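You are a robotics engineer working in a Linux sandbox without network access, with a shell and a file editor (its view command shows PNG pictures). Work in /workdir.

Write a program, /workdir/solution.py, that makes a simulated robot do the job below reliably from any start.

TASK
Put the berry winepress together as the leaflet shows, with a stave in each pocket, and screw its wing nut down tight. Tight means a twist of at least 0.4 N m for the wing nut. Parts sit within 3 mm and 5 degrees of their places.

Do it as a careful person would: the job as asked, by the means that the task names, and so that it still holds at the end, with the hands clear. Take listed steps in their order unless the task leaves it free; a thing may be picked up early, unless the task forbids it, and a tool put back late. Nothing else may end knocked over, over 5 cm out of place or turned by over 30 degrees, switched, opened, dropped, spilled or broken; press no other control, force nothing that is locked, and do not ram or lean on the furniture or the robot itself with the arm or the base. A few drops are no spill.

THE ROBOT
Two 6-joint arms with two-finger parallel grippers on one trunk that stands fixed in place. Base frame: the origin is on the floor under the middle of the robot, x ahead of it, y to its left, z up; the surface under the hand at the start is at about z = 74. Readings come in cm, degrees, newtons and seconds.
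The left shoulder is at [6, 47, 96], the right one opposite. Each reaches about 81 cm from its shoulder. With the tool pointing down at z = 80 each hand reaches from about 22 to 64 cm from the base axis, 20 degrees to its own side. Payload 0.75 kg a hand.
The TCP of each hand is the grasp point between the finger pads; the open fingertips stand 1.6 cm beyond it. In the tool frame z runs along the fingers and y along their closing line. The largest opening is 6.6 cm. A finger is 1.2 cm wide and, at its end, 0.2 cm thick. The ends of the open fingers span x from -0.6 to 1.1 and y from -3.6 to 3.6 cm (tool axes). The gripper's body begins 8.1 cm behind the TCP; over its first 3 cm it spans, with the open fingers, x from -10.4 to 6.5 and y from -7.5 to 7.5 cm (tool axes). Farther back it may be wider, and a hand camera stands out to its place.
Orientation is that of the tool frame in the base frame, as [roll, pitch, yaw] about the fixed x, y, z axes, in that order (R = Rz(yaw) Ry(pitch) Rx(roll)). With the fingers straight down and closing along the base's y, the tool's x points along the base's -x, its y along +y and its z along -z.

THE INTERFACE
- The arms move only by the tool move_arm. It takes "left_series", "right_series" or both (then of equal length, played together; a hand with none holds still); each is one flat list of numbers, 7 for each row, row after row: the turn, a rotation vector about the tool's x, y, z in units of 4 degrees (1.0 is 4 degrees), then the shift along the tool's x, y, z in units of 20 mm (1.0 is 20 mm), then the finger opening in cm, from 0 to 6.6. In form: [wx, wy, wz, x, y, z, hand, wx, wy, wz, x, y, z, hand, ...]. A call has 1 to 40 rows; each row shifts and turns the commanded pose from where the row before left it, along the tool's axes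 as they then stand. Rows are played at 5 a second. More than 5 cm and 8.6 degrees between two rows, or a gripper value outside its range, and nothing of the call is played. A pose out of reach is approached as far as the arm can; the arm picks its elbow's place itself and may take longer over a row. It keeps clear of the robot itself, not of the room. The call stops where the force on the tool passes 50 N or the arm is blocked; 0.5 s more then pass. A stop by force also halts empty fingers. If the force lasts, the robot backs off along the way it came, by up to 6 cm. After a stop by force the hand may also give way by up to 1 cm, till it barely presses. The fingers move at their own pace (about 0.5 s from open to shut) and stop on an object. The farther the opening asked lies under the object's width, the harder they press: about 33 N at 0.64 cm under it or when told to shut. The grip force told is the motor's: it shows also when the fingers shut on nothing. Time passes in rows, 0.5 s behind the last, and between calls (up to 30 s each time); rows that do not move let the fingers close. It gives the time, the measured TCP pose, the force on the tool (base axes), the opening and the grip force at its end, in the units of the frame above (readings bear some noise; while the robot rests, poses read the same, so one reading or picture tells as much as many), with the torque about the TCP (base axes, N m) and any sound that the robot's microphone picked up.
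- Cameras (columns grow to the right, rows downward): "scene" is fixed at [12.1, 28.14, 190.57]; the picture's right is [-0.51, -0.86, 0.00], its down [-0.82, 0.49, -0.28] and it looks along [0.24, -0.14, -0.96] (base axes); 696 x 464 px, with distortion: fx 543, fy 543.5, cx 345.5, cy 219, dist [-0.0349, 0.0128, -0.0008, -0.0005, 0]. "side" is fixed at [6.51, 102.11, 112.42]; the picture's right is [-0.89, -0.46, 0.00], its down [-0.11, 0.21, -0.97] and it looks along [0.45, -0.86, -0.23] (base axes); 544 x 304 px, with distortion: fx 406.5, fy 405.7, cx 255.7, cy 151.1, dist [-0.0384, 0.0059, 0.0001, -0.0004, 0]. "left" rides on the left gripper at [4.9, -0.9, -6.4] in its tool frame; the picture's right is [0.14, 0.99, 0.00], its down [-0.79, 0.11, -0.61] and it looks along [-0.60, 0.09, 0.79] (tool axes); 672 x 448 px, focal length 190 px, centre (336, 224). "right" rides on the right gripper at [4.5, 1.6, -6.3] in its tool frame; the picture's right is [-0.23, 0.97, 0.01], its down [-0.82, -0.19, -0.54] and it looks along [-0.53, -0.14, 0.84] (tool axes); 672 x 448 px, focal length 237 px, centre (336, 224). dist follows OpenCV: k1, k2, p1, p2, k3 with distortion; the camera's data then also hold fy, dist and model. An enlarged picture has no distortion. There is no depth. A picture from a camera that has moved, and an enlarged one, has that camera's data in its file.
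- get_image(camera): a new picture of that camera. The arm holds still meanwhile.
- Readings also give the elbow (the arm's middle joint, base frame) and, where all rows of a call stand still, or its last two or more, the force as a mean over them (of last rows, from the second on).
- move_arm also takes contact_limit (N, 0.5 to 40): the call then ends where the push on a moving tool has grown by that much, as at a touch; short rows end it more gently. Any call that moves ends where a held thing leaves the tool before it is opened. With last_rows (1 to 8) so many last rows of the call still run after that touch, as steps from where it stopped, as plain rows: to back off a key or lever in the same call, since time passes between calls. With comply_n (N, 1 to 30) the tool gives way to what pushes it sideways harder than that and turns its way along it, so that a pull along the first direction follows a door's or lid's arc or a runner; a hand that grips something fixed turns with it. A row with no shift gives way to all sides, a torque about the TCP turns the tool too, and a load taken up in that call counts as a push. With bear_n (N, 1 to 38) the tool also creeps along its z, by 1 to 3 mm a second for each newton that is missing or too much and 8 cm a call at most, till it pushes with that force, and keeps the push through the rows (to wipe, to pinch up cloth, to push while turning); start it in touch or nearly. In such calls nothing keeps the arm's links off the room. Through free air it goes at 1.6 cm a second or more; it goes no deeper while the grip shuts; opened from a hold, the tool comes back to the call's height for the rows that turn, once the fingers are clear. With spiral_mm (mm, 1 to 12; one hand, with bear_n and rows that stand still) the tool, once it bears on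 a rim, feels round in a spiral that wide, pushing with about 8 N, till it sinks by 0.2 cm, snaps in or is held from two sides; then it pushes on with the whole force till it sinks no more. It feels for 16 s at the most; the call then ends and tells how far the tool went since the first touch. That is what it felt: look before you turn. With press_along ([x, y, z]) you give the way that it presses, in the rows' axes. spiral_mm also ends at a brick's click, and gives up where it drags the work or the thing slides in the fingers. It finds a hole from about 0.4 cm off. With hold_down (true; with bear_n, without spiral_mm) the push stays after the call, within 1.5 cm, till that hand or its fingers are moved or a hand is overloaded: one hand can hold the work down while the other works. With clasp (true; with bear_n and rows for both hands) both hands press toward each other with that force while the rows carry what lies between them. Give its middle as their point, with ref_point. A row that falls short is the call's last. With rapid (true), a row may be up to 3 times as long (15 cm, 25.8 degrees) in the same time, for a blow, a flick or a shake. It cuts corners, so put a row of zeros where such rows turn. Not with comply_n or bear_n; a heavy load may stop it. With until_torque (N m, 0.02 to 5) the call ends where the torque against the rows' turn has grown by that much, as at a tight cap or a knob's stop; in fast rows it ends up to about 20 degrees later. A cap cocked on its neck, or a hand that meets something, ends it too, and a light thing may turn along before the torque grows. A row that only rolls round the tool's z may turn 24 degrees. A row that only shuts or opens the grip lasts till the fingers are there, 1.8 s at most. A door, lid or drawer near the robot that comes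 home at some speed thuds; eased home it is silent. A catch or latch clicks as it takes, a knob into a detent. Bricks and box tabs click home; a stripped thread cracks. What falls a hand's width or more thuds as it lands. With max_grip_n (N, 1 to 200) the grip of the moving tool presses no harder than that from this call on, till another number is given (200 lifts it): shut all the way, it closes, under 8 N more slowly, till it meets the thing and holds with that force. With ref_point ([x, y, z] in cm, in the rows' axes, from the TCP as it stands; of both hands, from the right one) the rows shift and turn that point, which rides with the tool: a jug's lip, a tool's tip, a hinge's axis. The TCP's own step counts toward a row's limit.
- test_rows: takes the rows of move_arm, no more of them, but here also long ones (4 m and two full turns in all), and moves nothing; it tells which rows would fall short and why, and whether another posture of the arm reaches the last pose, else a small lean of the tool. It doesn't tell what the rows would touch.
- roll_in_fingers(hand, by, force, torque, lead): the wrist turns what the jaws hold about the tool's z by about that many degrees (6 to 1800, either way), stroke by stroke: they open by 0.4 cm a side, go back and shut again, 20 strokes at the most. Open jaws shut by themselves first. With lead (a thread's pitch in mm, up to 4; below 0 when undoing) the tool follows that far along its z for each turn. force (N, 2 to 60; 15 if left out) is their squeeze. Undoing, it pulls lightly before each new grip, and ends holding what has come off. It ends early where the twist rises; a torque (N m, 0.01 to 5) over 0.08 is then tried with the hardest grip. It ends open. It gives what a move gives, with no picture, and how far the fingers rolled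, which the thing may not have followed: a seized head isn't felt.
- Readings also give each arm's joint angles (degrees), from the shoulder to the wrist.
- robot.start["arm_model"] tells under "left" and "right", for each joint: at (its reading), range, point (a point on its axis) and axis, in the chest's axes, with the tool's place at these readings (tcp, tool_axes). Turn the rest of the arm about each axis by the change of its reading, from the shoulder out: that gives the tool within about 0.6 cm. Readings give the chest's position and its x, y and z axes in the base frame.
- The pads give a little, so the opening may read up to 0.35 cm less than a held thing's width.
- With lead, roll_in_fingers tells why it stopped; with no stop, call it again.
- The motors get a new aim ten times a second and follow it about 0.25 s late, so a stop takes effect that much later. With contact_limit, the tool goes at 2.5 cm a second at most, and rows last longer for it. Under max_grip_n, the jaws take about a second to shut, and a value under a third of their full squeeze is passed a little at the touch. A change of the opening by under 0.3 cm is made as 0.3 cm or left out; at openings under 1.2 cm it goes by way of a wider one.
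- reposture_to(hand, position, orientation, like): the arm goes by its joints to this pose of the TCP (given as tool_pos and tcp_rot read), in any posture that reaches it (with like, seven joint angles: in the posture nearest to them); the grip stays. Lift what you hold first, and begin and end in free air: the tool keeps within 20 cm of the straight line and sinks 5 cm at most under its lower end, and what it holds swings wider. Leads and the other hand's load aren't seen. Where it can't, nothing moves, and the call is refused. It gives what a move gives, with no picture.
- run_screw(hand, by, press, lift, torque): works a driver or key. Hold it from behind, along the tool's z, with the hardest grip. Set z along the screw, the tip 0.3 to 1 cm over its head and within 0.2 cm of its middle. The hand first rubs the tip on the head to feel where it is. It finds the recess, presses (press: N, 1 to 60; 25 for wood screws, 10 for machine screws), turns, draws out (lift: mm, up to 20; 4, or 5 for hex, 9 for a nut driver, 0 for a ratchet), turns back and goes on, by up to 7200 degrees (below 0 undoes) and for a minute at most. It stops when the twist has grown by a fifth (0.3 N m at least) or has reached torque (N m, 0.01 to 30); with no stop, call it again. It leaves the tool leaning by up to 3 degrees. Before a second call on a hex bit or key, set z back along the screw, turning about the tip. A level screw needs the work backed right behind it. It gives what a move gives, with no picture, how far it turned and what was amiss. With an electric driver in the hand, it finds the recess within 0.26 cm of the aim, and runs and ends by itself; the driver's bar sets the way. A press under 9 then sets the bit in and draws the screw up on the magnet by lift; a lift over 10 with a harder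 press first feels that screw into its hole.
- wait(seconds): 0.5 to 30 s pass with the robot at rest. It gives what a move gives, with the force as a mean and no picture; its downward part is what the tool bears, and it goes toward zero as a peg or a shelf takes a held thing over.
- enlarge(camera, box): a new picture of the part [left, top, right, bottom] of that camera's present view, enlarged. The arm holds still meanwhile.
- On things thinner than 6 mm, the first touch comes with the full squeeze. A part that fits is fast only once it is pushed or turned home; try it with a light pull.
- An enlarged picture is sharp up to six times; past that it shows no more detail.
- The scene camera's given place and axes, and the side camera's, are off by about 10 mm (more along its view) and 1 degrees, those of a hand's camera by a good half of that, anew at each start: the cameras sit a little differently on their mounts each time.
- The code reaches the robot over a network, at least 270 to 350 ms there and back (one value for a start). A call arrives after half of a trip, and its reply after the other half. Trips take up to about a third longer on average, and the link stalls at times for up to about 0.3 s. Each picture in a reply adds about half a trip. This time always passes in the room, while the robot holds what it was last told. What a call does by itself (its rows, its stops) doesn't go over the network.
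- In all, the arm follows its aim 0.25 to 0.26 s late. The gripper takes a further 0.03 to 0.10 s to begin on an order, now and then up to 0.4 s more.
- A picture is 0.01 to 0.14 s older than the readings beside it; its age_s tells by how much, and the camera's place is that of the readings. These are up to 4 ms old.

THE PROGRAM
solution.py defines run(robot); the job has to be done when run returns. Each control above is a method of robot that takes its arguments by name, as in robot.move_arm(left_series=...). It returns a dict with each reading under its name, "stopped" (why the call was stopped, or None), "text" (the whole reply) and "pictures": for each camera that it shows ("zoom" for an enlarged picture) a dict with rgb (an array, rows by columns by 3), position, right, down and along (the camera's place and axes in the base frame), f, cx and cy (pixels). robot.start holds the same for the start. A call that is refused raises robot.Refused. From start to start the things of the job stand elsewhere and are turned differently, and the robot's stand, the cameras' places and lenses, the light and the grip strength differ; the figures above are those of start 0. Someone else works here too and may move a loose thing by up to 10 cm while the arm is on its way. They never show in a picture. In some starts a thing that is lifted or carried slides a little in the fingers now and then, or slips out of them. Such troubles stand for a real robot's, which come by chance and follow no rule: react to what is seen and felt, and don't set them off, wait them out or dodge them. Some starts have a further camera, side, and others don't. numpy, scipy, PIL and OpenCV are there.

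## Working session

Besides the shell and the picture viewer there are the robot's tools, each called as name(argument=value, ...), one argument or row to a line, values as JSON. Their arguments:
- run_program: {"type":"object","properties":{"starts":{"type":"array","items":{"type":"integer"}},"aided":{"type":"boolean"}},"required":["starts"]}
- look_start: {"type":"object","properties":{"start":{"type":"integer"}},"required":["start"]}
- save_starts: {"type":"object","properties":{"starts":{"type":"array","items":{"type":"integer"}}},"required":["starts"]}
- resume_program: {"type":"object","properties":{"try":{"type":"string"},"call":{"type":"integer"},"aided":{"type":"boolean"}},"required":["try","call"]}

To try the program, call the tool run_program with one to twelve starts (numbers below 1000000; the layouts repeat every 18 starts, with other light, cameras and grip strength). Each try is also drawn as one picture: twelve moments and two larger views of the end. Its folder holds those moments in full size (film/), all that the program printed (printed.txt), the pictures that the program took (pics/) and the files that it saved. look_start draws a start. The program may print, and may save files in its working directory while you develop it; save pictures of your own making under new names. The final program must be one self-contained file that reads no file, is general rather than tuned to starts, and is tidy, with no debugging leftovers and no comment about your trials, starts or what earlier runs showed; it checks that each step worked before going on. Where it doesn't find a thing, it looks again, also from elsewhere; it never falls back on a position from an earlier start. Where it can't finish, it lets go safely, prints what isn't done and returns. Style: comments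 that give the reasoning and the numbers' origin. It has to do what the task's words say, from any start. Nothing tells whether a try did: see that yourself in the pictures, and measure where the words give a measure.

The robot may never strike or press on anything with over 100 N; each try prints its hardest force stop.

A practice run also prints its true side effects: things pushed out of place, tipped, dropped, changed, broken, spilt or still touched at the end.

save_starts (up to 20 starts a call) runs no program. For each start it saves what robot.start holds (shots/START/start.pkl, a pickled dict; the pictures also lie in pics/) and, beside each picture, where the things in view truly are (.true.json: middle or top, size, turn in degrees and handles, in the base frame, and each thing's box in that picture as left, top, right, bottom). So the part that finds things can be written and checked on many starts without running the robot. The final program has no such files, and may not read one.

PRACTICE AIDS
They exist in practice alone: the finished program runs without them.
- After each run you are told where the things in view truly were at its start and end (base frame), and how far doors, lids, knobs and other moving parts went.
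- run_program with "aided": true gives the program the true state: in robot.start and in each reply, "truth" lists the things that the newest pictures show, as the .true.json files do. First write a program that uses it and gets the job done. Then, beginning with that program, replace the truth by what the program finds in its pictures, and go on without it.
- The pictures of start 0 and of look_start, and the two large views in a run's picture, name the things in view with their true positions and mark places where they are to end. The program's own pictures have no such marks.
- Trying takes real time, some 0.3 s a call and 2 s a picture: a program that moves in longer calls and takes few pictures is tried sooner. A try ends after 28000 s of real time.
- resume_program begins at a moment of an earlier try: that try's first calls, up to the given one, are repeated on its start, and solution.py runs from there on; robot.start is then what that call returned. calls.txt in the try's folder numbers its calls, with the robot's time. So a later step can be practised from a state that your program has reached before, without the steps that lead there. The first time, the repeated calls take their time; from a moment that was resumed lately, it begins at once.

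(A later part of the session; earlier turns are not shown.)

```bash
cd /workdir && cat src/65_bench.py src/70_plans.py
```

```text
# --------------------------------------------------------------------------
# The bench: what stands where, and how the arms get about.
# --------------------------------------------------------------------------

FOLDED = np.array([0, -55, 125, 0, 95, 0]) * DEG     # an arm drawn up over its shoulder, out of the pictures
BERTH = 1.6         # the room that a travelling hand keeps; it strays 1 cm from its way at most

# A thing shows 60 to 90 % of its edges against the table, and half of them against
# other things; a wrong fit finds less than a quarter.
FOUND, SEEN = 0.45, 0.3


def surroundings(body, T, margin):
    """The corners of a box round a body, for a camera to frame."""
    return apply(T, box(*zip(body.points.min(0) - margin, body.points.max(0) + margin)))


class Bench:
    def __init__(self, robot):
        self.link = Link(robot)
        self.scene = FixedCamera(self.link, "scene")
        self.arms = [Arm(self.link, name) for name in SHOULDERS]
        self.scale, self.kit, self.table = 1.0, kit_bodies(1.0), 74.0       # until they are measured
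        self.things, self.base = [], None
        trace("bench", self)

    def add(self, name, T):
        self.things.append(Thing(name, self.kit[name], T))
        return self.things[-1]

    def named(self, name):
        return [thing for thing in self.things if thing.name == name]

    def other(self, arm):
        return self.arms[arm is self.arms[0]]

    def standing(self, *without):
        """The things whose place is known and that no hand holds."""
        absent = [*without] + [arm.load for arm in self.arms]
        return [thing for thing in self.things if thing.T is not None and thing not in absent]

    def relief(self, margin, *without):
        return Relief(self.standing(*without), self.table, margin)

    def scenery(self, view, *without):
        """All that may hide a thing from a view, or lie behind it."""
        bodies = [(thing.body, thing.T) for thing in self.standing(*without)]
        for arm in self.arms:
            own = norm(arm.camera()[:3, 3] - view.T[:3, 3]) < 3
            bodies += arm.hand.bodies(arm.tool(), arm.width())[int(own):]
            if arm.load not in (None, *without):
                bodies.append((arm.load.body, arm.tool() @ arm.hold))
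        return bodies

    def travel(self, arm, q, margin=BERTH):
        """Goes to a posture by the joints, over the lowest arch that keeps the margin from everything."""
        if norm(q - arm.goal) < 0.1 * DEG:
            return
        relief, points, ways = self.relief(margin), arm.points(), []
        for lift, tuck in ((0, 0), (5, 0), (10, 0), (15, 10), (20, 0), (30, 25), (35, 10), (50, 40), (70, 60)):
            ends = [np.clip(end + np.array([0, -lift, tuck, 0, 0, 0]) * DEG, LOWEST, HIGHEST) for end in (arm.goal, q)]
            corners = [arm.goal, *ends, q]
            # 2.5 degrees of the big joints move the hand by 3 cm a row.
            way = np.vstack([np.linspace(a, b, int(norm((b - a) / DEG / [2.5, 2.5, 4, 8, 8, 8])) + 2)[1:]
                             for a, b in zip(corners, corners[1:])])
            depths = np.maximum(relief.depth(arm.tool(way), points) + margin, 0)
            ways.append((depths.sum(), way))
            if not depths.any():
                break
        crowding, way = min(ways, key=lambda w: w[0])
        trace("travel", arm, crowding, len(ways), len(way))
        if not arm.anchored:
            arm.anchor()
        arm.trim[:] = 0
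        arm.follow(way)

    def fold(self):
        for arm in self.arms:
            self.travel(arm, FOLDED)

    # ---- finding things ----------------------------------------------------

    def lookouts(self):
        """The cameras to search with: the scene camera, then each hand's from two places high over the table."""
        self.fold()
        yield self.scene
        for arm, place in product(self.arms, ([28, 14, 112], [30, 42, 112])):
            self.travel(self.other(arm), FOLDED)
            place = place * np.sign(arm.shoulder)
            heading = bearing(place - arm.shoulder) / 2
            self.travel(arm, arm.posture(pose(rot_z(heading) @ rot_y(165 * DEG), place)))
            arm.fingers(WIDE)
            yield arm

    def examine(self, camera, body, T, turns):
        """Fits a body that lies on the table near T to a close-up."""
        view = camera.view(surroundings(body, T, 2.5))
        others = self.scenery(view)
        middle = pose(p=apply(T, body.centre))
        starts = [sweep(view, body, middle @ pose(rot_z(a)) @ inv(middle) @ T, 1.8, others, 9) for a in turns]
        T = max(starts, key=lambda start: start[0])[1]
        fit = refine([view], body, T, about(inv(T) @ middle, [4, 4, 4, 0.01, 0.01, 0.2]), others)
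        trace("fit", "examine", [view], body, fit, others)
        # One view tells the distance poorly, so the body goes along the line of sight to the table.
        eye, sight = view.T[:3, 3], apply(fit.T, body.centre) - view.T[:3, 3]
        place = eye + sight * (middle[2, 3] - eye[2]) / sight[2]
        fit.T = pose(rot_z(yaw_of(fit.T @ inv(T))), place) @ pose(T[:3, :3]) @ pose(p=-body.centre)
        return fit

    def search(self, name, body=None):
        """The pose of a thing that lies on the table and is none of the known ones, or None."""
        body, best = body or self.kit[name], Fit(None)
        widest = 0 if name in ROUND_PARTS else {"hoop": 90, "base": 54}.get(name, 30)    # what the chart leaves open
        turns = np.arange(-widest, widest + 1, 6) * DEG
        for camera in self.lookouts():
            view = camera.view()
            chart = Chart(view, self.table, self.scenery(view))
            for T in chart.candidates(body, rests(name, body), 6):
                best = max(best, self.examine(camera, body, T, turns), key=lambda fit: fit.score)
                if best.score > FOUND + 0.1:
                    break
            if best.score > FOUND:
                break
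        return best.T if best.score > SEEN else None

    def survey(self):
        """Finds everything.  A loose part that is not found now is searched again at its turn."""
        self.fold()
        leaflet = self.add("leaflet", Chart(self.scene.view(), self.table).leaflet())
        self.base = self.add("base", self.search("base"))
        if self.base.T is None:
            raise Trouble("the base of the press is not to be seen")
        self.calibrate()
        leaflet.T = Chart(self.scene.view(), self.table).leaflet()
        slots = slot_poses(self.scale)
        for _ in range(2):
            rack = self.add("rack", self.search("rack", loaded_rack_body(self.scale, slots)))
            for slot in slots:
                self.add("stave", None if rack.T is None else rack.T @ slot)
        for name in LOOSE_PARTS:
            self.add(name, self.search(name))

    # ---- calibration -------------------------------------------------------

    def viewpoints(self, arm, count):
        """Postures, as unlike as can be, from which the hand's camera sees the base past the fingers."""
        spread = np.random.default_rng(0).uniform(-1, 1, (6, 30000))
        target = apply(self.base.T, DECK * UP)
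        heading = bearing(target - arm.shoulder)
        R = rot_z(heading + 70 * DEG * spread[0]) @ rot_y((152 + 28 * spread[1]) * DEG) @ rot_z(np.pi * spread[2])
        # Every part is lower than the spindle; 5 cm above it leaves room for what the readings may err.
        T = pose(R, target + (spread[3:].T * [13, 16, 4] + [-9, 0, 22]) @ rot_z(heading).T)
        sight = (inv(T @ arm.mount) @ np.r_[target, 1])[:, :3]
        x, y = sight[:, :2].T / np.maximum(sight[:, 2], 1e-3)
        T = T[(leeway(arm.posture(T)) > 10 * DEG) & (np.abs(x) < 0.6) & (np.abs(y + 0.42) < 0.27)][:500]
        points = arm.hand.points(WIDE)[::3]
        clear = (self.relief(7).depth(T, points) < -4) & (apply(T, points)[..., 2].min(1) > self.table + 19)
        postures = arm.posture(T[clear])
        unlike = norm((postures[:, None] - postures) / postures.std(0))
        chosen = [0]
        while len(chosen) < count:
            chosen.append(unlike[chosen].min(0).argmax())
        return sorted(postures[chosen], key=lambda q: q[5])

    def sight_base(self, arm):
        """The joint angles, and the base's pose in the frame of the hand's camera."""
        body = self.base.body
        view = arm.view(surroundings(body, self.base.T, 2))
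        others = self.scenery(view, self.base)
        sight = self.base.T[:3, 3] - view.T[:3, 3]
        starts = [sweep(view, body, shifted(self.base.T, share * sight), 5.5, others, 17) for share in (-0.1, 0, 0.1)]
        T = max(starts, key=lambda start: start[0])[1]
        fit = refine([view], body, T, [1.5, 1.5, 1.5, 0.08, 0.08, 0.1], others, (20, 16, 12, 8, 8, 5, 5, 3, 2, 2))
        trace("fit", "calib", [view], body, fit, others)
        return (arm, view.q, inv(view.T) @ fit.T) if fit.score > FOUND else None

    def calibrate(self):
        """The readings err by several degrees.  Views of the bolted base from many
        postures give the errors of both arms, the base's pose and the kit's size."""
        sightings = []
        for arm in self.arms:
            for q in self.viewpoints(arm, 12):
                self.travel(arm, q, 4)
                sightings.append(self.sight_base(arm))
            self.fold()
        sightings = [sighting for sighting in sightings if sighting]
        if any(sum(sighting[0] is arm for sighting in sightings) < 7 for arm in self.arms):
            raise Trouble("the hands' cameras do not make out the base")
        # What the errors may be: the offsets grow toward the light wrist, the mount is off by 0.6 cm and degrees.
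        usual = np.tile(np.r_[0.01, 0.02, 0.02, 0.04, 0.04, 0.05, np.repeat([0.6, 0.01, 0.2, 0.005], 3)], 2)

        def misfit(x):
            self.arms[0].errors, self.arms[1].errors = x[5:].reshape(2, -1)
            deck = pose(rot_z(x[3]), x[:3] + DECK * UP)
            seen = [arm.camera(q) @ pose(T[:3, :3], x[4] * T[:3, 3]) @ pose(p=DECK * UP) for arm, q, T in sightings]
            gaps = untwist(inv(deck) @ seen) / np.repeat([0.02, 0.06 * DEG], 3)      # the scatter of a good view
            return np.r_[(gaps / (1 + (norm(gaps)[:, None] / 6) ** 2) ** 0.25).ravel(), x[5:] / usual]

        x = least_squares(misfit, np.r_[self.base.T[:3, 3], yaw_of(self.base.T), 1, np.zeros(36)], x_scale="jac").x
        left_over = np.median(np.abs(misfit(x)[:-36]))
        trace("calibrated", x, left_over, len(sightings))
        if left_over > 3:
            raise Trouble("the views of the base do not agree")
        self.scale, self.table, self.base.T = x[4], x[2], pose(rot_z(x[3]), x[:3])
        self.kit = kit_bodies(self.scale)
        for thing in self.things:
            thing.body = self.kit[thing.name]
        self.scene.T = self.anchored(self.scene.view(surroundings(self.base.body, self.base.T, 4)), 5).T

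    def anchored(self, view, span):
        """A view whose camera pose is corrected so that the base lies where it was surveyed."""
        body, T, others = self.base.body, self.base.T, self.scenery(view, self.base)
        slack = about(inv(T) @ view.T, np.repeat([span / 4, span / 250], 3))
        fit = refine([view], body, sweep(view, body, T, span, others)[1], slack, others, prior=T)
        trace("fit", "anchor", [view], body, fit, others)
        if fit.score > FOUND:
            view.T = T @ inv(fit.T) @ view.T
        return view
# --------------------------------------------------------------------------
# Plans: which hand takes a part, and how.  An upright hand reaches only 60 cm,
# less than most of the work lies away, so the hands mostly lean.
# --------------------------------------------------------------------------

PAD = np.array([0.25, 0.0, 0.85])      # the middle of the fingers' last 1.5 cm, where they pinch
TILTS = (0, 12, 24, 33, 41, 48, 55, 63, 72)
REGRASP = 8         # the cost of setting a part down to take it anew; an easy move costs about 3


class Grasp:
    """A pinch over the point (x, y) of a part, with the fingertips down to the
    height z.  The hand points toward heading, tilt from the vertical, with its
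    camera below it or, rolled, above.  T is the tool's pose in the part's frame."""

    def __init__(self, place, heading, tilt, rolled, width, gap, cost):
        R = rot_z(heading) @ rot_y(np.pi - tilt) @ rot_z(np.pi * rolled)
        lowest = ((box((-0.6, 0.9), [0], [TIP]) - PAD) @ R[2]).min()
        self.T = pose(R, place - lowest * UP) @ pose(p=-PAD)
        self.width, self.opening = width, min(width + 2 * gap, WIDE)
        self.release = min(width + 0.5, self.opening)
        # From above the hand, the camera sees less of what the fingers hold.
        self.cost = cost + ((tilt - 25 * DEG) / (30 * DEG)) ** 2 + rolled * (0.5 + tilt / (12 * DEG))
        trace("grasp", self, (round(heading / DEG), round(tilt / DEG), rolled, round(float(width), 1), cost))

    def as_held(self, hold):
        """This grasp, or what has become of it if the part has slid in the fingers."""
        slip = untwist(pose(p=-PAD) @ hold @ self.T @ pose(p=PAD))
        if norm(slip[:3]) < 0.3 and norm(slip[3:]) < 3 * DEG:
            return self
        grasp = copy(self)
        grasp.T = inv(hold)
        return grasp


def grasps_for(name, s):
    """Each kind of pinch is: where, the hand's headings, the width, the room beside each finger, a cost."""
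    kinds = {
        "drain disc": [((0, 0, 0.5), [0], 2.6, 0.8, 0)],
        "pressing plate": [((0, 0, 2.2), [0], 3.6, 0.8, 0)],
        "spacer block": [((0, 0, 1.0), [0], 5.2, 0.8, 0)],
        "thrust collar": [((0, 0, 0.24), [0], 3.2, 0.8, 0)],
        "wing nut": [((0, 0, 0.7), [0], 3.0, 0.8, 0), ((0, 0, 0.9), [-20, 20], 3.0, 0.8, 1),
                     ((0, 0, 1.3), [-40, 40], 3.0, 0.8, 4)],
        "hoop": [((0, 5.8, 1.9), [0, 180], 0.5, 0.7, 0)]       # by a lug, or by the ring
        + [(rot_z(a * DEG) @ (0, 5.39, 0.4), [a, a + 180], 1.52, 0.7, 2) for a in (45, 90, 135)],
        "stave": [((0, 0, 6.3), [0], STAVE_THICKNESS, 0.6, 0), ((0, 0, 6.7), [90], STAVE_WIDTH, 0.28, 1),
                  ((-0.8, 0, 6.5), [0], STAVE_THICKNESS, 0.6, 2)],
    }[name]
    return [Grasp(s * np.array(place), heading * DEG, tilt * DEG, rolled, s * width, gap, cost)
            for place, headings, width, gap, cost in kinds
            for heading, tilt, rolled in product(headings, TILTS, (0, 1))]


def strain(q):
    """A cost that grows toward the limits of the postures.  Near the straight elbow
    there is no reach left for corrections, so that limit counts from farther off."""
    room = np.minimum(q - LOWEST, HIGHEST - q) / DEG
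    cost = (np.exp(-np.maximum(room, 0) / [10, 4, 18, 15, 15, 8]) * [2, 2, 6, 2, 3, 2]).sum(-1)
    return np.where((room > [3, 1, 5, 5, 3, 4]).all(-1), cost + (q[..., 3] / 2) ** 2, np.inf)


class Place:
    """Where a part stands or may stand: at T, or turned about its z by any of so
    many equal steps.  Coming down, it meets its counterpart entry cm above there,
    and from fall cm above it may be left to slide home.  At a cost, it may come
    turned by play, which the counterpart then takes out."""

    def __init__(self, T, steps, entry=0.0, fall=0.0, play=0.0):
        self.T, self.entry, self.fall = T, entry, fall
        turns, askew = np.meshgrid(np.arange(steps) * 2 * np.pi / steps, np.unique([-play, 0, play]))
        self.poses, self.costs = T @ pose(rot_z((turns + askew).ravel())), np.abs(askew.ravel()) / DEG

    def has(self, thing):
        """Whether a thing sits here, a little closer than the 3 mm and 5 degrees that the job asks for."""
        return thing.T is not None and norm((thing.T - self.T)[:3, 3]) < 0.27 and lean_of(thing.T) < 4 * DEG


def place_of(thing):
    return Place(thing.T, 24 if thing.name in ROUND_PARTS else 2)


class Planner:
    """Weighs arms and grasps for a part, among the things as they stand."""

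    def __init__(self, bench, thing, arms, grasps):
        self.arms, self.grasps, self.points = arms, grasps, thing.points()
        *self.reliefs, self.berth = (bench.relief(margin) for margin in (0.1, 0.4, BERTH))

    def access(self, place, taking):
        """For each arm and grasp: the cost of serving a place, the part's best pose
        there, the height above it where hand and part are clear of everything, and
        how early to let go because the fingers have no room farther down."""
        costs, lifts, falls = np.zeros((3, len(self.arms), len(self.grasps), len(place.poses)))
        tools = place.poses @ np.array([grasp.T for grasp in self.grasps])[:, None]
        sunk = self.berth.depth(place.poses, self.points)
        for a, arm in enumerate(self.arms):
            costs[a] = np.where(tools[..., 2, 2] < 0, strain(arm.posture(tools)) / 2 + place.costs, np.inf)
            for g, grasp in enumerate(self.grasps):
                k = np.flatnonzero(np.isfinite(costs[a, g]))
                points = arm.hand.points(grasp.opening if taking else grasp.release)
                tight, roomy = (relief.depth(tools[g, k], points) + 0.1 for relief in self.reliefs)
                wide = self.berth.depth(tools[g, k], arm.hand.points(WIDE))
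                lifts[a, g, k] = np.maximum(np.maximum(wide, sunk[k]) + BERTH, 4)
                falls[a, g, k] = np.clip(roomy, 0, place.fall)
                costs[a, g, k] += np.where(tight > place.fall, np.inf, 1.5 * (roomy > place.fall) + falls[a, g, k])
            costs[a] += strain(arm.posture(shifted(tools, lifts[a, ..., None] * UP))) / 2
        best = (*np.indices(costs.shape[:2]), costs.argmin(-1))
        return Access(costs[best], place.poses[best[2]], lifts[best], falls[best])

    def first_move(self, thing, source, goal, stops):
        """The first move on the cheapest route from the access at a thing's place to a goal,
        with up to two stops at which the thing is taken anew."""
        handling = np.array([grasp.cost for grasp in self.grasps])
        places = [goal, *stops]
        serving = np.array([self.access(place, place is not goal).cost for place in places])
        onward = np.r_[0, np.full(len(stops), np.inf)][:, None, None]       # the cost of the rest of the way
        for _ in range(2):
            onward[1:] = REGRASP + (serving[1:] + handling + (serving + onward).min(0)).min((1, 2), keepdims=True)
        costs = source.cost + handling + serving + onward
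        p, a, g = np.unravel_index(costs.argmin(), costs.shape)
        return Move(costs.min(), thing, self.arms[a], self.grasps[g], source.pose[a, g], source.lift[a, g], places[p])


Access = namedtuple("Access", "cost pose lift fall")
Move = namedtuple("Move", "cost thing arm grasp pose lift place")
```

```bash
cd /workdir && cat src/80_skills.py src/85_nut.py src/90_run.py
```

```text
# --------------------------------------------------------------------------
# Skills: taking a part, seeing how it sits in the fingers, putting it in.
# --------------------------------------------------------------------------

NEAR = (24, 16, 12, 8, 5, 3, 2, 2)      # how far to look for edges in a hand camera's close-ups, in pixels


class Fitter:
    def __init__(self, bench):
        self.bench = bench

    def watch(self, arm):
        """Parks an arm out of the other's reach, with its camera on the press."""
        place = arm.shoulder * [1, 0.9, 1] + [24, 0, 10]
        sight = apply(self.bench.base.T, 12 * UP) - place
        tilt = np.arctan2(norm(sight[:2]), -sight[2]) - 5 * DEG
        q = arm.posture(pose(rot_z(bearing(sight)) @ rot_y(np.pi - tilt), place))
        if norm(q - arm.goal) > 0.05:
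            self.bench.travel(arm, q, 3)
            arm.fingers(WIDE)

    def rise(self, arm):
        """Lifts the hand straight up until its load and its open fingers are clear of everything."""
        T, points = arm.tool(arm.goal), np.vstack([arm.points(), arm.hand.points(WIDE)])
        heights = np.arange(0, self.bench.relief(BERTH).depth(T, points) + BERTH + 1, 0.5)
        reachable = leeway(arm.posture(shifted(T, heights[:, None] * UP))) > min(leeway(arm.goal), 0) - 3 * DEG
        if reachable[1:2].any():
            arm.line(shifted(T, heights[np.logical_and.accumulate(reachable)].max() * UP))

    def look(self, arm, thing, T, slack):
        """Fits a thing near T to close-ups by both hands' cameras, which see it from two sides."""
        views = [camera.view(surroundings(thing.body, T, 1.5)) for camera in (arm, self.bench.other(arm))]
        others = self.bench.scenery(views[0], thing)
        fit = refine(views, thing.body, T, slack, others, NEAR)
        trace("fit", "look", views, thing.body, fit, others)
        return fit

    def group(self, thing):
        """The things that move as one with a thing, and their body in the frame of the first."""
        bench = self.bench
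        for rack in bench.standing():
            if rack.name == "rack":
                slots = (rack.T @ slot_poses(bench.scale))[:, :3, 3]
                staves = [stave for stave in bench.standing(rack) if norm(slots - stave.T[:3, 3]).min() < 0.7]
                if thing in (rack, *staves):
                    return [rack, *staves], loaded_rack_body(bench.scale, [inv(rack.T) @ stave.T for stave in staves])
        return [thing], thing.body

    def sight(self, arm, thing):
        """Corrects a thing's pose from a close-up by the hand that is about to take it."""
        things, body = self.group(thing)
        T = things[0].T
        view = arm.view(surroundings(body, T, 2))
        others = self.bench.scenery(view, *things)
        level = pose(T[:3, :3].T, body.centre)
        slack = about(level, [0.8, 0.8, 0.1, 0.004, 0.004, 0 if thing.name in ROUND_PARTS else 0.06])
        fit = refine([view], body, sweep(view, body, T, 1.4, others)[1], slack, others, prior=T)
        trace("fit", "take", [view], body, fit, others)
        trace("  moved by", untwist(inv(T) @ fit.T))
        if fit.score < SEEN:
            raise Trouble(f"the {thing.name} is not where it was")
        for member in things:
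            member.T = fit.T @ inv(T) @ member.T

    def take(self, move):
        """Picks a thing up.  Gives False, with nothing touched, if a closer look calls for a new plan."""
        bench, arm, thing, grasp = self.bench, move.arm, move.thing, move.grasp
        self.watch(bench.other(arm))
        thing.T, arm.opening = move.pose, WIDE
        bench.travel(arm, arm.posture(shifted(move.pose @ grasp.T, move.lift * UP)))
        self.sight(arm, thing)
        T = thing.T @ grasp.T
        if norm((T - move.pose @ grasp.T)[:3, 3]) > 0.6:
            return False
        arm.opening = grasp.opening
        for height in (2.2, 0):
            arm.line(shifted(T, height * UP), 0.5 + height / 4)
            arm.settle(shifted(T, height * UP), PAD, 0.12)
        width = arm.fingers(0)
        trace("  gripped", width, round(grasp.width, 2), arm.miss(T, PAD))
        if not -0.45 < width - grasp.width < 0.3:       # the pads give by up to 0.35 cm
            arm.fingers(grasp.opening)
            raise Trouble(f"the fingers missed the {thing.name}")
        hold = inv(arm.tool()) @ thing.T
        arm.load, arm.grasp = thing, grasp
        arm.hold = shifted(hold, -apply(hold @ grasp.T, PAD) * [0, 1, 0])       # the fingers centre it
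        arm.line(shifted(T, 2 * UP), 0.4)
        self.rise(arm)
        return True

    def inspect_hold(self, arm):
        """Measures how the load sits in the fingers, and gives how far its foot was from where it was thought."""
        tool, foot = arm.tool(), arm.hold[:3, 3]
        slack = about(inv(arm.hold) @ pose(p=PAD), [0.4, 0.1, 0.4, 0.04, 0.1, 0.04])
        fit = self.look(arm, arm.load, tool @ arm.hold, slack)
        trace("  slid", untwist(pose(p=-PAD) @ inv(tool) @ fit.T @ inv(arm.hold) @ pose(p=PAD)) / [1, 1, 1, DEG, DEG, DEG], round(fit.score, 2))
        if fit.score < 0.2:
            raise Trouble(f"the {arm.load.name} is not seen in the fingers")
        arm.hold = inv(tool) @ fit.T
        arm.grasp = arm.grasp.as_held(arm.hold)
        return norm(arm.hold[:3, 3] - foot)

    def bring(self, arm, place):
        """Carries the load over a place.  Gives its pose there, and how far above that to let go."""
        planned = None
        while planned is not arm.grasp:
            planned = arm.grasp
            access = Planner(self.bench, arm.load, [arm], [planned]).access(place, False)
            cost, T, lift, fall = (x[0, 0] for x in access)
            if not np.isfinite(cost):
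                raise Trouble(f"the {arm.load.name} cannot be put down as it is held")
            self.bench.travel(arm, arm.posture(shifted(T @ planned.T, lift * UP)))
            self.inspect_hold(arm)
        trace("  over place: lift %.1f fall %.2f" % (lift, fall))
        return T, fall

    def lower(self, arm, T, entry, height):
        """Lowers the load into its counterpart, to a height above the pose T."""
        def go(z, step):
            tool = shifted(T, z * UP) @ inv(arm.hold)
            arm.line(tool, step)
            return tool, arm.hold[:3, 3]

        def sinks(z):
            miss = arm.miss(*go(z, 0.3))
            trace("  down", round(z, 2), miss, arm.link.reading[arm.name + "_force"])
            return miss[2] < 0.4

        arm.settle(*go((arm.tool() @ arm.hold - T)[2, 3] - 0.8, 1.0), 0.15)
        for _ in range(4):
            arm.settle(*go(entry + 0.4, 0.6))
            if self.inspect_hold(arm) > 0.08:
                arm.settle(*go(entry + 0.4, 0.6))
            if all(sinks(z) for z in [z for z in (entry - 0.7, entry - 1.5) if z > height] + [height]):
                self.inspect_hold(arm)
                miss = (arm.tool() @ arm.hold - T)[:3, 3]
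                if norm(miss[:2]) < 0.3 and miss[2] < height + 0.4:
                    return
        raise Trouble(f"the {arm.load.name} does not go in")

    def let_go(self, arm, T):
        """Leaves the load at the pose T, and looks at where it came to rest."""
        thing = arm.load
        arm.fingers(arm.grasp.release)
        arm.load, thing.T = None, T
        self.rise(arm)
        arm.fingers(WIDE)
        fit = self.look(arm, thing, T, [0.2, 0.2, 0.5, 0.04, 0.04, 0.04])
        trace("  sits", untwist(inv(T) @ fit.T) / [1, 1, 1, DEG, DEG, DEG], round(fit.score, 2))
        if fit.score < SEEN:
            raise Trouble(f"the {thing.name} is not seen in its place")
        thing.T = fit.T

    def put(self, arm, place):
        T, fall = self.bring(arm, place)
        self.lower(arm, T, place.entry, fall)
        self.let_go(arm, T)
# --------------------------------------------------------------------------
# The wing nut.  So far out, a leaning hand cannot go round with it, so it is
# started in the fingers, run down with a fingertip on its wings, and gripped
# again for the last twist.
# --------------------------------------------------------------------------

PITCH = 0.175       # cm a turn
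TIGHT = 1.0         # N m as read: the 0.4 asked for, up to 0.3 of friction in the reading, and a reserve


class Nut:
    def __init__(self, fitter, seat):
        self.fitter, self.bench, self.seat = fitter, fitter.bench, seat
        self.thing = self.bench.named("wing nut")[0]

    def height(self):
        return self.thing.T[2, 3] - self.seat.T[2, 3]

    def on_spindle(self):
        return self.thing.T is not None and norm((self.thing.T - self.seat.T)[:2, 3]) < 0.4

    def start(self, arm):
        """Sets the held nut on the spindle and turns it on as far as the arm goes."""
        fitter, entry = self.fitter, self.seat.entry
        T, _ = fitter.bring(arm, self.seat)

        def swing(T, way):
            """The poses from T on, turned that way, as far as the arm serves them with ease."""
            poses = T @ pose(rot_z(way * np.arange(0, 130, 3) * DEG))
            costs = sum(strain(arm.posture(shifted(poses, z * UP) @ inv(arm.hold))) for z in (entry, entry + 4))
            return poses[:max(np.logical_and.accumulate(costs < costs.min() + 5).sum(), 1)]

        poses = np.vstack([swing(T, 1)[:22][::-1], swing(T, -1)[1:22]])
        arm.follow(arm.posture(shifted(poses[:len(swing(T, 1)[:22])][::-1], (entry + BERTH) * UP) @ inv(arm.hold)))
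        # The spindle's cone takes 0.37 cm of the nut.  An aim 0.4 cm lower presses it on the thread with some 3 N.
        fitter.lower(arm, poses[0], entry, entry - 0.3)
        poses = shifted(poses, (entry - 0.8) * UP)
        arm.line(poses[0] @ inv(arm.hold), 0.2)
        trace("  nut pressed", (arm.tool() @ arm.hold - self.seat.T)[:3, 3] - entry * UP, len(poses) * 3)
        arm.follow(arm.posture(poses @ inv(arm.hold)))
        trace("  nut turned", (arm.tool() @ arm.hold - self.seat.T)[:3, 3] - entry * UP)
        arm.line(shifted(arm.tool(arm.goal), 0.3 * UP))
        fitter.let_go(arm, shifted(poses[-1], 0.4 * UP))

    def look(self, arm, yaw):
        """Measures the nut's pose, given about where its wings point."""
        thing = self.thing
        for guess in yaw + np.array([0, -25, 25, -50, 50, -75, 75]) * DEG:
            fit = self.fitter.look(arm, thing, pose(rot_z(guess), thing.T[:3, 3]), [0.1, 0.1, 0.2, 0.01, 0.01, 0.2])
            if fit.score > SEEN:
                thing.T = fit.T
                trace("  nut height %.3f yaw %.1f" % (self.height(), yaw_of(fit.T) / DEG))
                return
        raise Trouble("the wing nut is not to be seen")

    def stroke(self, step):
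        """With shut fingers, pushes a wing clockwise on the half circle that leads
        away from the arm.  Gives whether the nut went along all the way."""
        bench, centre, s = self.bench, self.thing.T[:3, 3], self.bench.scale
        arm = min(bench.arms, key=lambda arm: norm(centre - arm.shoulder))
        away = bearing(centre - arm.shoulder)
        # The fingers push from 16 degrees behind the wing's middle, and come down 30 degrees behind it.
        first = away + (yaw_of(self.thing.T) - away - 25 * DEG) % np.pi + 55 * DEG
        angles = np.append(np.arange(first, away + 17 * DEG, -8 * DEG), away + 15 * DEG)
        tilts = np.array([30, 36, 42, 48])[:, None] * DEG
        tips = centre + rot_z(angles) @ (s * np.array([3.4, 0, 2.2]))
        ways = pose(rot_z(away) @ rot_y(np.pi - tilts), tips) @ pose(p=-TIP * UP)
        costs = strain(arm.posture(shifted(ways, 3 * UP))).max(1) + np.arange(len(tilts)) / 2
        if not np.isfinite(costs.min()):
            raise Trouble("the wing nut is out of reach")
        way = ways[costs.argmin()]
        self.fitter.watch(bench.other(arm))
        arm.opening = 0
        bench.travel(arm, arm.posture(shifted(way[0], 3.5 * UP)), 1.0)
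        arm.line(way[0], 0.6)
        arm.settle(way[0], TIP * UP, 0.2)
        for k in range(1, len(way), step):
            arm.follow(arm.posture(way[k:k + step]))
            reached = bearing(apply(arm.tool(), TIP * UP) - centre)
            lag, force = wrap(reached - angles[k:k + step][-1]), norm(arm.reading("force"))
            trace("  push", round((reached - away) / DEG) % 360, "lag %.1f force %.0f" % (lag / DEG, force))
            # A free nut holds the fingers back by 7 degrees at most, and friction reads as up to 28 N.
            free = lag < 14 * DEG and force < 36
            if not free:
                break
        back = way[np.abs(wrap(angles - reached - 8 * DEG)).argmin()]
        arm.line(back)
        arm.line(shifted(back, 3.5 * UP))
        self.look(arm, reached - 16 * DEG)
        return free

    def twist(self):
        """Grips the hub and turns it clockwise.  Where the pads slip, the fingers come
        to bear on the wings 40 degrees on.  Gives whether the nut got tight."""
        bench, s, options = self.bench, self.bench.scale, []
        turns = np.arange(24, -121, -4) * DEG
        poses = pose(rot_z(yaw_of(self.thing.T)), self.seat.T[:3, 3] + max(self.height(), 0) * UP)
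        for arm, tilt, half in product(bench.arms, (24, 33, 41, 48), (0, np.pi)):
            grasp = Grasp(s * UP, half, tilt * DEG, 0, 3 * s, WIDE, 0)
            way = poses @ pose(rot_z(turns)) @ grasp.T
            costs = strain(arm.posture(way)) + strain(arm.posture(shifted(way, 4.5 * UP)))
            for k in np.flatnonzero(np.isfinite(costs) & (turns > -56 * DEG)):
                end = k + np.logical_and.accumulate(np.isfinite(costs[k:])).sum()
                short = max(turns[end - 1] / DEG + 76, 0) + 3 * max(7 - (end - k), 0)
                options.append((costs[k] + grasp.cost + abs(turns[k] / DEG + 16) / 8 + short / 2, arm, way[k:end]))
        if not options:
            raise Trouble("neither hand can grip the wing nut")
        cost, arm, way = min(options, key=lambda option: option[0])
        trace("  twist", arm.name, round(cost, 1), len(way))
        self.fitter.watch(bench.other(arm))
        arm.fingers(WIDE)
        bench.travel(arm, arm.posture(shifted(way[0], 4.5 * UP)))
        arm.line(way[0], 0.5)
        arm.settle(way[0], PAD, 0.15)
        arm.fingers(0)
        for T in way[1:]:
            arm.line(T, 0.3)
            torque = arm.reading("ft_torque")[2]
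            trace("  torque", torque, arm.reading("force"), arm.width())
            if torque > TIGHT:
                break
        arm.fingers(WIDE)
        self.fitter.rise(arm)
        self.look(arm, yaw_of(self.thing.T) - 15 * DEG)
        return torque > TIGHT

    def screw(self):
        """Runs the nut down and tightens it."""
        for _ in range(int(2 * max(self.height(), 0) / PITCH) + 8):
            # Small steps over the last turn and a half let the fingers meet the seat gently.
            if not self.stroke(1 if self.height() < 1.5 * PITCH else 8) and self.twist():
                if self.height() > 0.3:
                    raise Trouble("the wing nut binds above its seat")
                return
        raise Trouble("the wing nut does not get tight")
# --------------------------------------------------------------------------
# The job.
# --------------------------------------------------------------------------

# The leaflet's steps, with the height of each part's underside over the table.
STACK = {"drain disc": DECK, "stave": POCKET_FLOOR, "hoop": POCKET_FLOOR + STAVE_LENGTH - 1.3,
         "pressing plate": DECK + 1.8, "spacer block": DECK + 5.4, "thrust collar": DECK + 8.0, "wing nut": DECK + 9.2}


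class Job:
    def __init__(self, bench):
        self.bench, self.fitter = bench, Fitter(bench)
        s, self.seats = bench.scale, {}
        for name, height in STACK.items():
            T = shifted(bench.base.T, s * height * UP)
            if name == "stave":
                poses = T @ pose(rot_z(np.arange(18, 360, 36) * DEG)) @ pose(rot_z(90 * DEG), (s * POCKET_RADIUS, 0, 0))
                self.seats[name] = [Place(T, 2, s * (DECK - height), 1.45 * s, 3 * DEG) for T in poses]
            elif name == "hoop":
                self.seats[name] = [Place(T, 2, 1.3 * s, 0.3)]
            else:
                self.seats[name] = [Place(T, 24, s * (SPINDLE_TOP - height), 2.0)]
        self.nut, self.tight = Nut(self.fitter, self.seats["wing nut"][0]), False

    def empty_seats(self, name):
        if name == "wing nut" and self.nut.on_spindle():
            return []
        return [seat for seat in self.seats[name] if not any(map(seat.has, self.bench.named(name)))]

    def loose(self, name):
        return [thing for thing in self.bench.named(name) if not any(seat.has(thing) for seat in self.seats[name])]

    def spots(self, thing):
        """Bare places on the table, spread over the room between the robot and the press."""
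        grid = box(np.arange(26, 58, 2), np.arange(-56, 57, 2), [self.bench.table])
        grid = grid[self.bench.relief(thing.body.radius + 1.5).depth(pose(p=grid), [UP]) < 0]
        wishes = box((32, 46), (-40, -20, -8, 0, 8, 20, 40), [0])
        spots = grid[np.unique(norm(grid - wishes[:, None]).argmin(1))]
        if thing.name in ROUND_PARTS:
            return [Place(pose(p=spot), 24) for spot in spots]
        return [Place(pose(rot_z(yaw * DEG), spot), 2) for spot in spots for yaw in range(0, 180, 30)]

    def plan(self, name):
        """The next move for a kind of part."""
        bench, seats = self.bench, self.empty_seats(name)
        things = [thing for thing in self.loose(name) if thing.T is not None]
        if not things:
            raise Trouble(f"a {name} is not to be found")
        grasps = grasps_for(name, bench.scale)
        planner = Planner(bench, things[0], bench.arms, grasps)
        sources = [planner.access(place_of(thing), True) for thing in things]
        # Staves are shared out so that each pocket gets one that an arm can bring there, and
        # the pocket that has most to lose once its neighbours are filled comes first.
        filled = copy(bench)
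        filled.things = bench.things + [Thing(name, bench.kit[name], seat.T) for seat in seats]
        taking = np.array([source.cost for source in sources]) + [grasp.cost for grasp in grasps]
        now, later = (np.minimum([(taking + p.access(seat, False).cost).min((1, 2)) for seat in seats], 40)
                      for p in (planner, Planner(filled, things[0], bench.arms, grasps)))
        pairs = linear_sum_assignment(now + 0.3 * np.minimum(later - now, 8))
        k, t = (index[(later - 0.9 * now)[pairs].argmax()] for index in pairs)
        move = planner.first_move(things[t], sources[t], seats[k], self.spots(things[t]) if now[k, t] > 16 else [])
        trace("PLAN", name, self.seats[name].index(seats[k]), "%.1f" % move.cost, move.arm.name, move.grasp.tag, "" if move.place is seats[k] else move.place.T[:3, 3])
        return move

    def advance(self):
        """Makes one move in the first step that is not done."""
        name = next((name for name in STACK if self.empty_seats(name)), None)
        trace("state", self)
        if name is None:
            self.nut.screw()
            self.tight = True
            return
        move = self.plan(name)
        if not np.isfinite(move.cost):
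            if name != "wing nut":
                raise Trouble(f"no hand can bring the {name} to its place")
            self.nut.stroke(8)      # far out, it can be gripped only with its wings in line with the arm
        elif self.fitter.take(move):
            if move.place is self.nut.seat:
                self.nut.start(move.arm)
            else:
                self.fitter.put(move.arm, move.place)


def run(robot):
    bench = Bench(robot)
    bench.survey()
    job = Job(bench)
    for _ in range(60):
        if not job.tight:
            job.advance()
    bench.fold()
```

```bash
cd /workdir && cat dev/harness.py dev/full.py dev/ed.py dev/dv.py build.py tr.sh show.py dev/t_plan.py; cat solution.py; ls runs | tail -20; ls
```

```text
# development wrapper: runs src with a trace that logs and draws
import sys; sys.path.insert(0,'/workdir/dev')
import dv, time, traceback
from dv import *
class H: log=None; truth=None; n=0; fits=[]; bench=None; calls=0; miss=[]; t=0; keep=True
def say(*a):
    if H.log is None: H.log=open('trace.txt','w')
    if H.miss: m=H.miss; H.miss=[]; say('   settle',len(m),m[0],m[-1])
    print('[%d]'%H.calls,*a,file=H.log,flush=True)
def trace(kind,*a):
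    if kind=='picture':
        H.calls+=1
        if a[1].get('truth'): H.truth=a[1]['truth']
    elif kind=='call':
        H.calls+=1; r=a[2]; H.t=r['time_s']
        extra=[l for l in r['text'].split('\n') if not l.startswith(('left_','right_','time_s','chest','left joints','right joints'))]
        if r['stopped'] or extra: say('!!',a[0],r['stopped'],extra,[r[h+'_force'] for h in SHOULDERS])
    elif kind=='fit':
        tag,views,body,fit,others=a; H.n+=1; os.makedirs('fits',exist_ok=True)
        name=([k for k,b in H.bench.kit.items() if b is body]+['?'])[0]
        say('  fit',H.n,tag,name,'%.2f'%fit.score,fit.count,fit.T[:3,3],'yaw %.1f lean %.1f'%(yaw_of(fit.T)/DEG,lean_of(fit.T)/DEG),'sd',fit.spread[:3])
        ims=[cv2.resize(draw(v,body,fit.T,others,txt='%d %s %.2f'%(H.n,tag,fit.score)),(672,448)) for v in views]
        cv2.imwrite('fits/%03d.jpg'%H.n,np.hstack(ims)[...,::-1])
        if H.keep: pickle.dump(dict(tag=tag,name=name,body=body,s=H.bench.scale,T=fit.T,others=others,views=[(dict(rgb=v.rgb,f=v.f,cx=v.middle[0]+.5,cy=v.middle[1]+.5),v.T,v.q) for v in views]),open('fits/%03d.pkl'%H.n,'wb'))
    elif kind=='miss': H.miss.append(a[0])
    elif kind=='candidate': pass
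    elif kind=='bench': H.bench=a[0]
    elif kind=='grasp': a[0].tag=a[1]
    elif kind=='travel':
        if a[1]>0: say('  travel',a[0].name,'crowding %.1f'%a[1],a[2:])
    elif kind=='calibrated':
        x=a[0]; say('calibrated',x[:3],'yaw %.1f scale %.4f left %.2f n %d'%(x[3]/DEG,x[4],a[1],a[2]))
        for e in x[5:].reshape(2,-1): say('   ',e[:6]/DEG,e[6:9],e[9:12]/DEG,e[12:15],e[15:]/DEG)
    elif kind=='state': H.bench=a[0].bench; save_state(None)
    else: say(kind,*a)
dv.trace=trace
def save_state(job):
    b=H.bench; robot=b.link.robot; b.link.robot=None; rd=b.link.reading; b.link.reading=None
    pt=[(t,t.patch,t.mapped_at) for t in b.things]
    for t in b.things: t.patch=t.mapped_at=None
    os.makedirs('states',exist_ok=True); pickle.dump((job,b,robot.start['pictures'],H.calls),open('states/%d.pkl'%H.calls,'wb'))
    for t,p,m in pt: t.patch,t.mapped_at=p,m
    b.link.robot=robot; b.link.reading=rd; say('state saved at t',H.t)
def load_state(robot,path):
    job,b,pics,H.calls=pickle.load(open(path,'rb')); robot.start['pictures']=pics
    b.link.robot=robot; b.link.reading=robot.wait(seconds=.5); H.calls+=1; H.bench=b
    b.kit=kit_bodies(b.scale)
    for t in b.things: t.body=b.kit[t.name]
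    for a in b.arms: a.hand=Hand(a.mount[:3,3]); a.trim=np.zeros((2,6))
    return job
def guarded(f):
    def run(robot):
        try: f(robot)
        except Exception: say(traceback.format_exc()); print('EXC',traceback.format_exc()[-150:])
    return run
import sys; sys.path.insert(0,'/workdir/dev')
from harness import *
run=guarded(dv.run)
import glob
def sub(prefix,*pairs):
    p=glob.glob(f'/workdir/src/{prefix}*.py')[0] if prefix[0].isdigit() else '/workdir/'+prefix
    s=open(p).read()
    for a,b in zip(pairs[::2],pairs[1::2]):
        assert s.count(a)==1,(s.count(a),a)
        s=s.replace(a,b)
    open(p,'w').write(s)
def cut(prefix,start,end,new):
    p=glob.glob(f'/workdir/src/{prefix}*.py')[0] if prefix[0].isdigit() else '/workdir/'+prefix
    s=open(p).read(); assert s.count(start)==1,(s.count(start),start)
    i=s.index(start); j=s.index(end,i+1) if end else len(s)
    open(p,'w').write(s[:i]+new+s[j:])
import sys; sys.path.insert(0,'/workdir')
import pickle, os
import build
open('/tmp/S%d.py'%os.getpid(),'w').write(build.build()); exec(compile(build.build(),'/tmp/S%d.py'%os.getpid(),'exec'))
from mont import mont
np.set_printoptions(precision=2,suppress=True,linewidth=220)
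def camT(c):
    R=np.stack([c['right'],c['down'],c['along']],1); u,_,v=np.linalg.svd(R); return pose(u@v,c['position'])
def draw(view,body,T,others=(),im=None,z=1,txt=None):
    if im is None: im=cv2.resize((255*(view.rgb/255.)**.75).astype(np.uint8),None,fx=z,fy=z,interpolation=cv2.INTER_CUBIC)
    o=Outline(view,body,T,others,1500)
    if len(o):
        g,w=o.offsets(view,2)
        for p,gi,wi in zip(o.pixels,g,w):
            c=(0,255,255) if abs(gi)<1.5 and wi>.3 else (255,255,0)
            cv2.circle(im,tuple(int(round(v)) for v in ((p+.5)*z-.5)*16),12,c,-1,cv2.LINE_AA,4)
    if txt: cv2.putText(im,txt,(5,22),0,.7,(255,255,255),2)
    return im
def render(view,things,step=2):
    px=np.mgrid[0:view.size[1]:step,0:view.size[0]:step][::-1].transpose(1,2,0).astype(float)
    c=cast(things,view.T[:3,3],view.rays(px.reshape(-1,2)))[1]
    return cv2.resize(np.nan_to_num(c).reshape(px.shape[0],px.shape[1],3).clip(0,255).astype(np.uint8),tuple(view.size),interpolation=0)
def bundle(make,par,free,obs,reaches,sig=0.3,verbose=True):
    """obs: list of dict(view,T,slack,others,s). Solves model params and poses."""
    for reach in reaches:
        n=len(free); Hs=np.eye(n)/sig**2; gs=np.zeros(n); keep=[]; cache={}
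        for o in obs:
            s=o.get('s',1)
            if s not in cache:
                cache[s]=(make(par,s),[make({**par,k:par[k]+1e-5},s) for k in free])
            body,alts=cache[s]; v=o['view']; T=o['T']
            ol=Outline(v,body,T,o.get('others',()),3000)
            if len(ol)<12: keep.append(None); continue
            eye=apply(inv(T),v.T[:3,3]); allp=body.edges(eye)[0]
            from scipy.spatial import cKDTree
            idx=cKDTree(allp).query(ol.local)[1]
            gap,worth=ol.offsets(v,reach)
            depth=(apply(T,ol.local)-v.T[:3,3])@v.T[:3,2]; skew=(ol.normals*(ol.pixels-v.middle)).sum(1)
            pull=np.c_[ol.normals*v.f,-skew]/depth[:,None]@v.T[:3,:3].T@T[:3,:3]
            J=np.c_[pull,np.cross(ol.local,pull)]
            K=[]
            for a in alts:
                ap=a.edges(eye)[0]
                K.append(((ap[idx]-ol.local)/1e-5*pull).sum(1) if len(ap)==len(allp) else 0*gap)
            K=np.array(K).T.reshape(len(gap),n)
            w=worth/(1+(gap/(.4*reach))**2)**2
            A=J.T@(J*w[:,None])+np.diag(1/np.array(o['slack'])**2); B=J.T@(K*w[:,None]); Ai=np.linalg.inv(A); g=J.T@(w*gap)
            Hs+=K.T@(K*w[:,None])-B.T@Ai@B; gs+=K.T@(w*gap)-B.T@Ai@g; keep.append((Ai,B,g)); o['score']=((abs(gap)<1.5)&(worth>.3)).mean()
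        d=np.linalg.solve(Hs,gs) if n else np.zeros(0)
        for k,x in zip(free,d): par[k]+=x
        for o,kp in zip(obs,keep):
            if kp: o['T']=o['T']@twist(kp[0]@(kp[2]-kp[1]@d))
    if verbose:
        sd=np.sqrt(np.diag(np.linalg.inv(Hs)))
        print(' '.join('%s=%.3f(%d)'%(k,par[k],1000*e) for k,e in zip(free,sd)),'score %.3f'%np.mean([o.get('score',0) for o in obs]))
    return par
def plot(series,size=(1200,170),title=''):
    W,H=size; im=np.full((H,W,3),255,np.uint8); S=[np.asarray(s,float) for s in series]
    lo=min(s.min() for s in S); hi=max(s.max() for s in S)+1e-9
    for s,c in zip(S,[(200,0,0),(0,0,220),(0,150,0),(200,120,0),(120,0,160),(0,0,0)]):
        p=np.c_[np.linspace(10,W-10,len(s)),H-8-(s-lo)/(hi-lo)*(H-16)].astype(np.int32); cv2.polylines(im,[p],False,c,1,cv2.LINE_AA)
        for x in p: cv2.circle(im,tuple(int(v) for v in x),2,c,-1)
    cv2.putText(im,'%s %.2f..%.2f'%(title,lo,hi),(5,14),0,.45,(0,0,0),1); im[-1]=0
    return im
def trace(*a): pass
import json
def shot(s):
    d=pickle.load(open(f'/workdir/shots/{s}/start.pkl','rb')); p=dict(d['pictures']['scene'])
    K=np.array([[p['f'],0,p['cx']-.5],[0,p.get('fy',p['f']),p['cy']-.5],[0,0,1]]); K2=K.copy(); K2[1,1]=p['f']
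    if 'dist' in p: p['rgb']=cv2.undistort(p['rgb'],K,np.array(p['dist'],float),None,K2)
    return View(p,camT(p)),json.load(open(f'/workdir/shots/{s}/pics/000_scene.true.json'))['things']
def loadfit(run,n):
    d=pickle.load(open(f'/workdir/runs/{run}/fits/{n:03d}.pkl','rb')); d['views']=[View(*v) for v in d['views']]; return d
import glob,sys
def build(pattern='/workdir/src/[0-9]*.py'):
    return '\n\n'.join(open(f).read() for f in sorted(glob.glob(pattern)))
if __name__=='__main__':
    open('/workdir/dev/S.py','w').write(build())
#!/bin/bash
# last N lines of a trace without fits and tracebacks
grep -E '^\[' runs/$1/trace.txt | grep -vE "fit [0-9]+ look|state saved|Traceback" | tail -n ${2:-20} | cut -c1-150
import sys; from mont import mont
import cv2,numpy as np
ims=[]
for n in sys.argv[1:]:
    if '_' in n: run=n; continue
    im=cv2.imread(f'/workdir/runs/{run}/fits/{int(n):03d}.jpg')[...,::-1]
    ims+=[np.ascontiguousarray(im[:,i:i+672]) for i in range(0,im.shape[1],672)]
n=len(ims); mont(ims,'/tmp/a.png',2 if n<=4 else 3 if n in(5,6,9) else 4,1 if n<=2 else .8 if n<=4 else .65 if n<=6 else .55)
from harness import *
import harness; harness.say=lambda *a:None
def tag(m): return '%4.1f%s%d/%d%s'%(m.cost,m.arm.name[0],m.grasp.tag[0],m.grasp.tag[1],' r'[m.grasp.tag[2]]) if m.cost<999 else '  NONE  '
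for s in map(int,sys.argv[1:]):
    _,b,_,_=pickle.load(open(f'/workdir/dev/states/{s}.pkl','rb')); J=Job(b); t0=time.time(); out=[]
    for name in STACK:
        while J.empty_seats(name):
            m=J.plan(name); out.append((name[:2] if name!='stave' else str(J.seats[name].index(m.place)) if m.place in J.seats[name] else 'relay')+':'+tag(m)); m.thing.T=m.place.T
    print(s,' '.join(out),'%.0fs'%(time.time()-t0),flush=True)
import sys; sys.path.insert(0,'/workdir/dev')
from harness import *
@guarded
def run(robot):
    load_state(robot,'/workdir/runs/027_start5/states/439.pkl'); b=H.bench; J=Job(b); F=J.fitter; arm=b.arms[0]; s=b.scale
    for a in b.arms: a.forget_command()
    hoop=b.named('hoop')[0]; seat=J.seats['hoop'][0]; hoop.T=shifted(seat.T,.4*UP)
    arm.fingers(1.4); arm.line(shifted(arm.tool(),9*UP)); arm.anchor(); arm.fingers(WIDE)
    def look():
        f=F.look(arm,hoop,hoop.T,[.2,.2,.5,.04,.04,.04]); hoop.T=f.T; say('sits',untwist(inv(seat.T)@f.T)/[1,1,1,DEG,DEG,DEG],f.score,[(t['foot_top_z'],t['tilt']) for t in H.truth if t['name']=='hoop'],[(t['foot_top_z'],t['tilt']) for t in H.truth if t['name']=='stave'][:2])
    look(); away=bearing(seat.T[:3,3]-arm.shoulder)
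    for a,d in ((180,.8),(0,.8),(135,.8),(180,1.8),(0,1.8),(45,2.5),(225,2.5)):
        T=pose(rot_z(away)@rot_y(np.pi-20*DEG),apply(seat.T,rot_z(a*DEG)@(s*np.array([5.4,0,1.6]))))@pose(p=[-.6,0,-TIP])
        if b.relief(.3,hoop).depth(T,arm.hand.points(0))>.5 or leeway(arm.posture(T))<0: say('skip',a); continue
        arm.opening=0; b.travel(arm,arm.posture(shifted(T,7*UP))); arm.line(shifted(T,.5*UP)); arm.line(shifted(T,-d*UP),.2); say(a,d,arm.miss(T,TIP*UP),arm.reading('force'))
        arm.line(shifted(T,7*UP)); arm.fingers(WIDE); look()
025_start5
025_start6
025_start7
025_start8
025_start9
026_start1
026_start10
026_start11
026_start12
026_start13
026_start14
026_start15
026_start16
026_start17
027_start0
027_start17
027_start5
027_start6
028_start17
029_start5
__pycache__
build.py
dev
mont.py
pics
runs
shots
show.py
solution.py
src
start0
tr.sh
```

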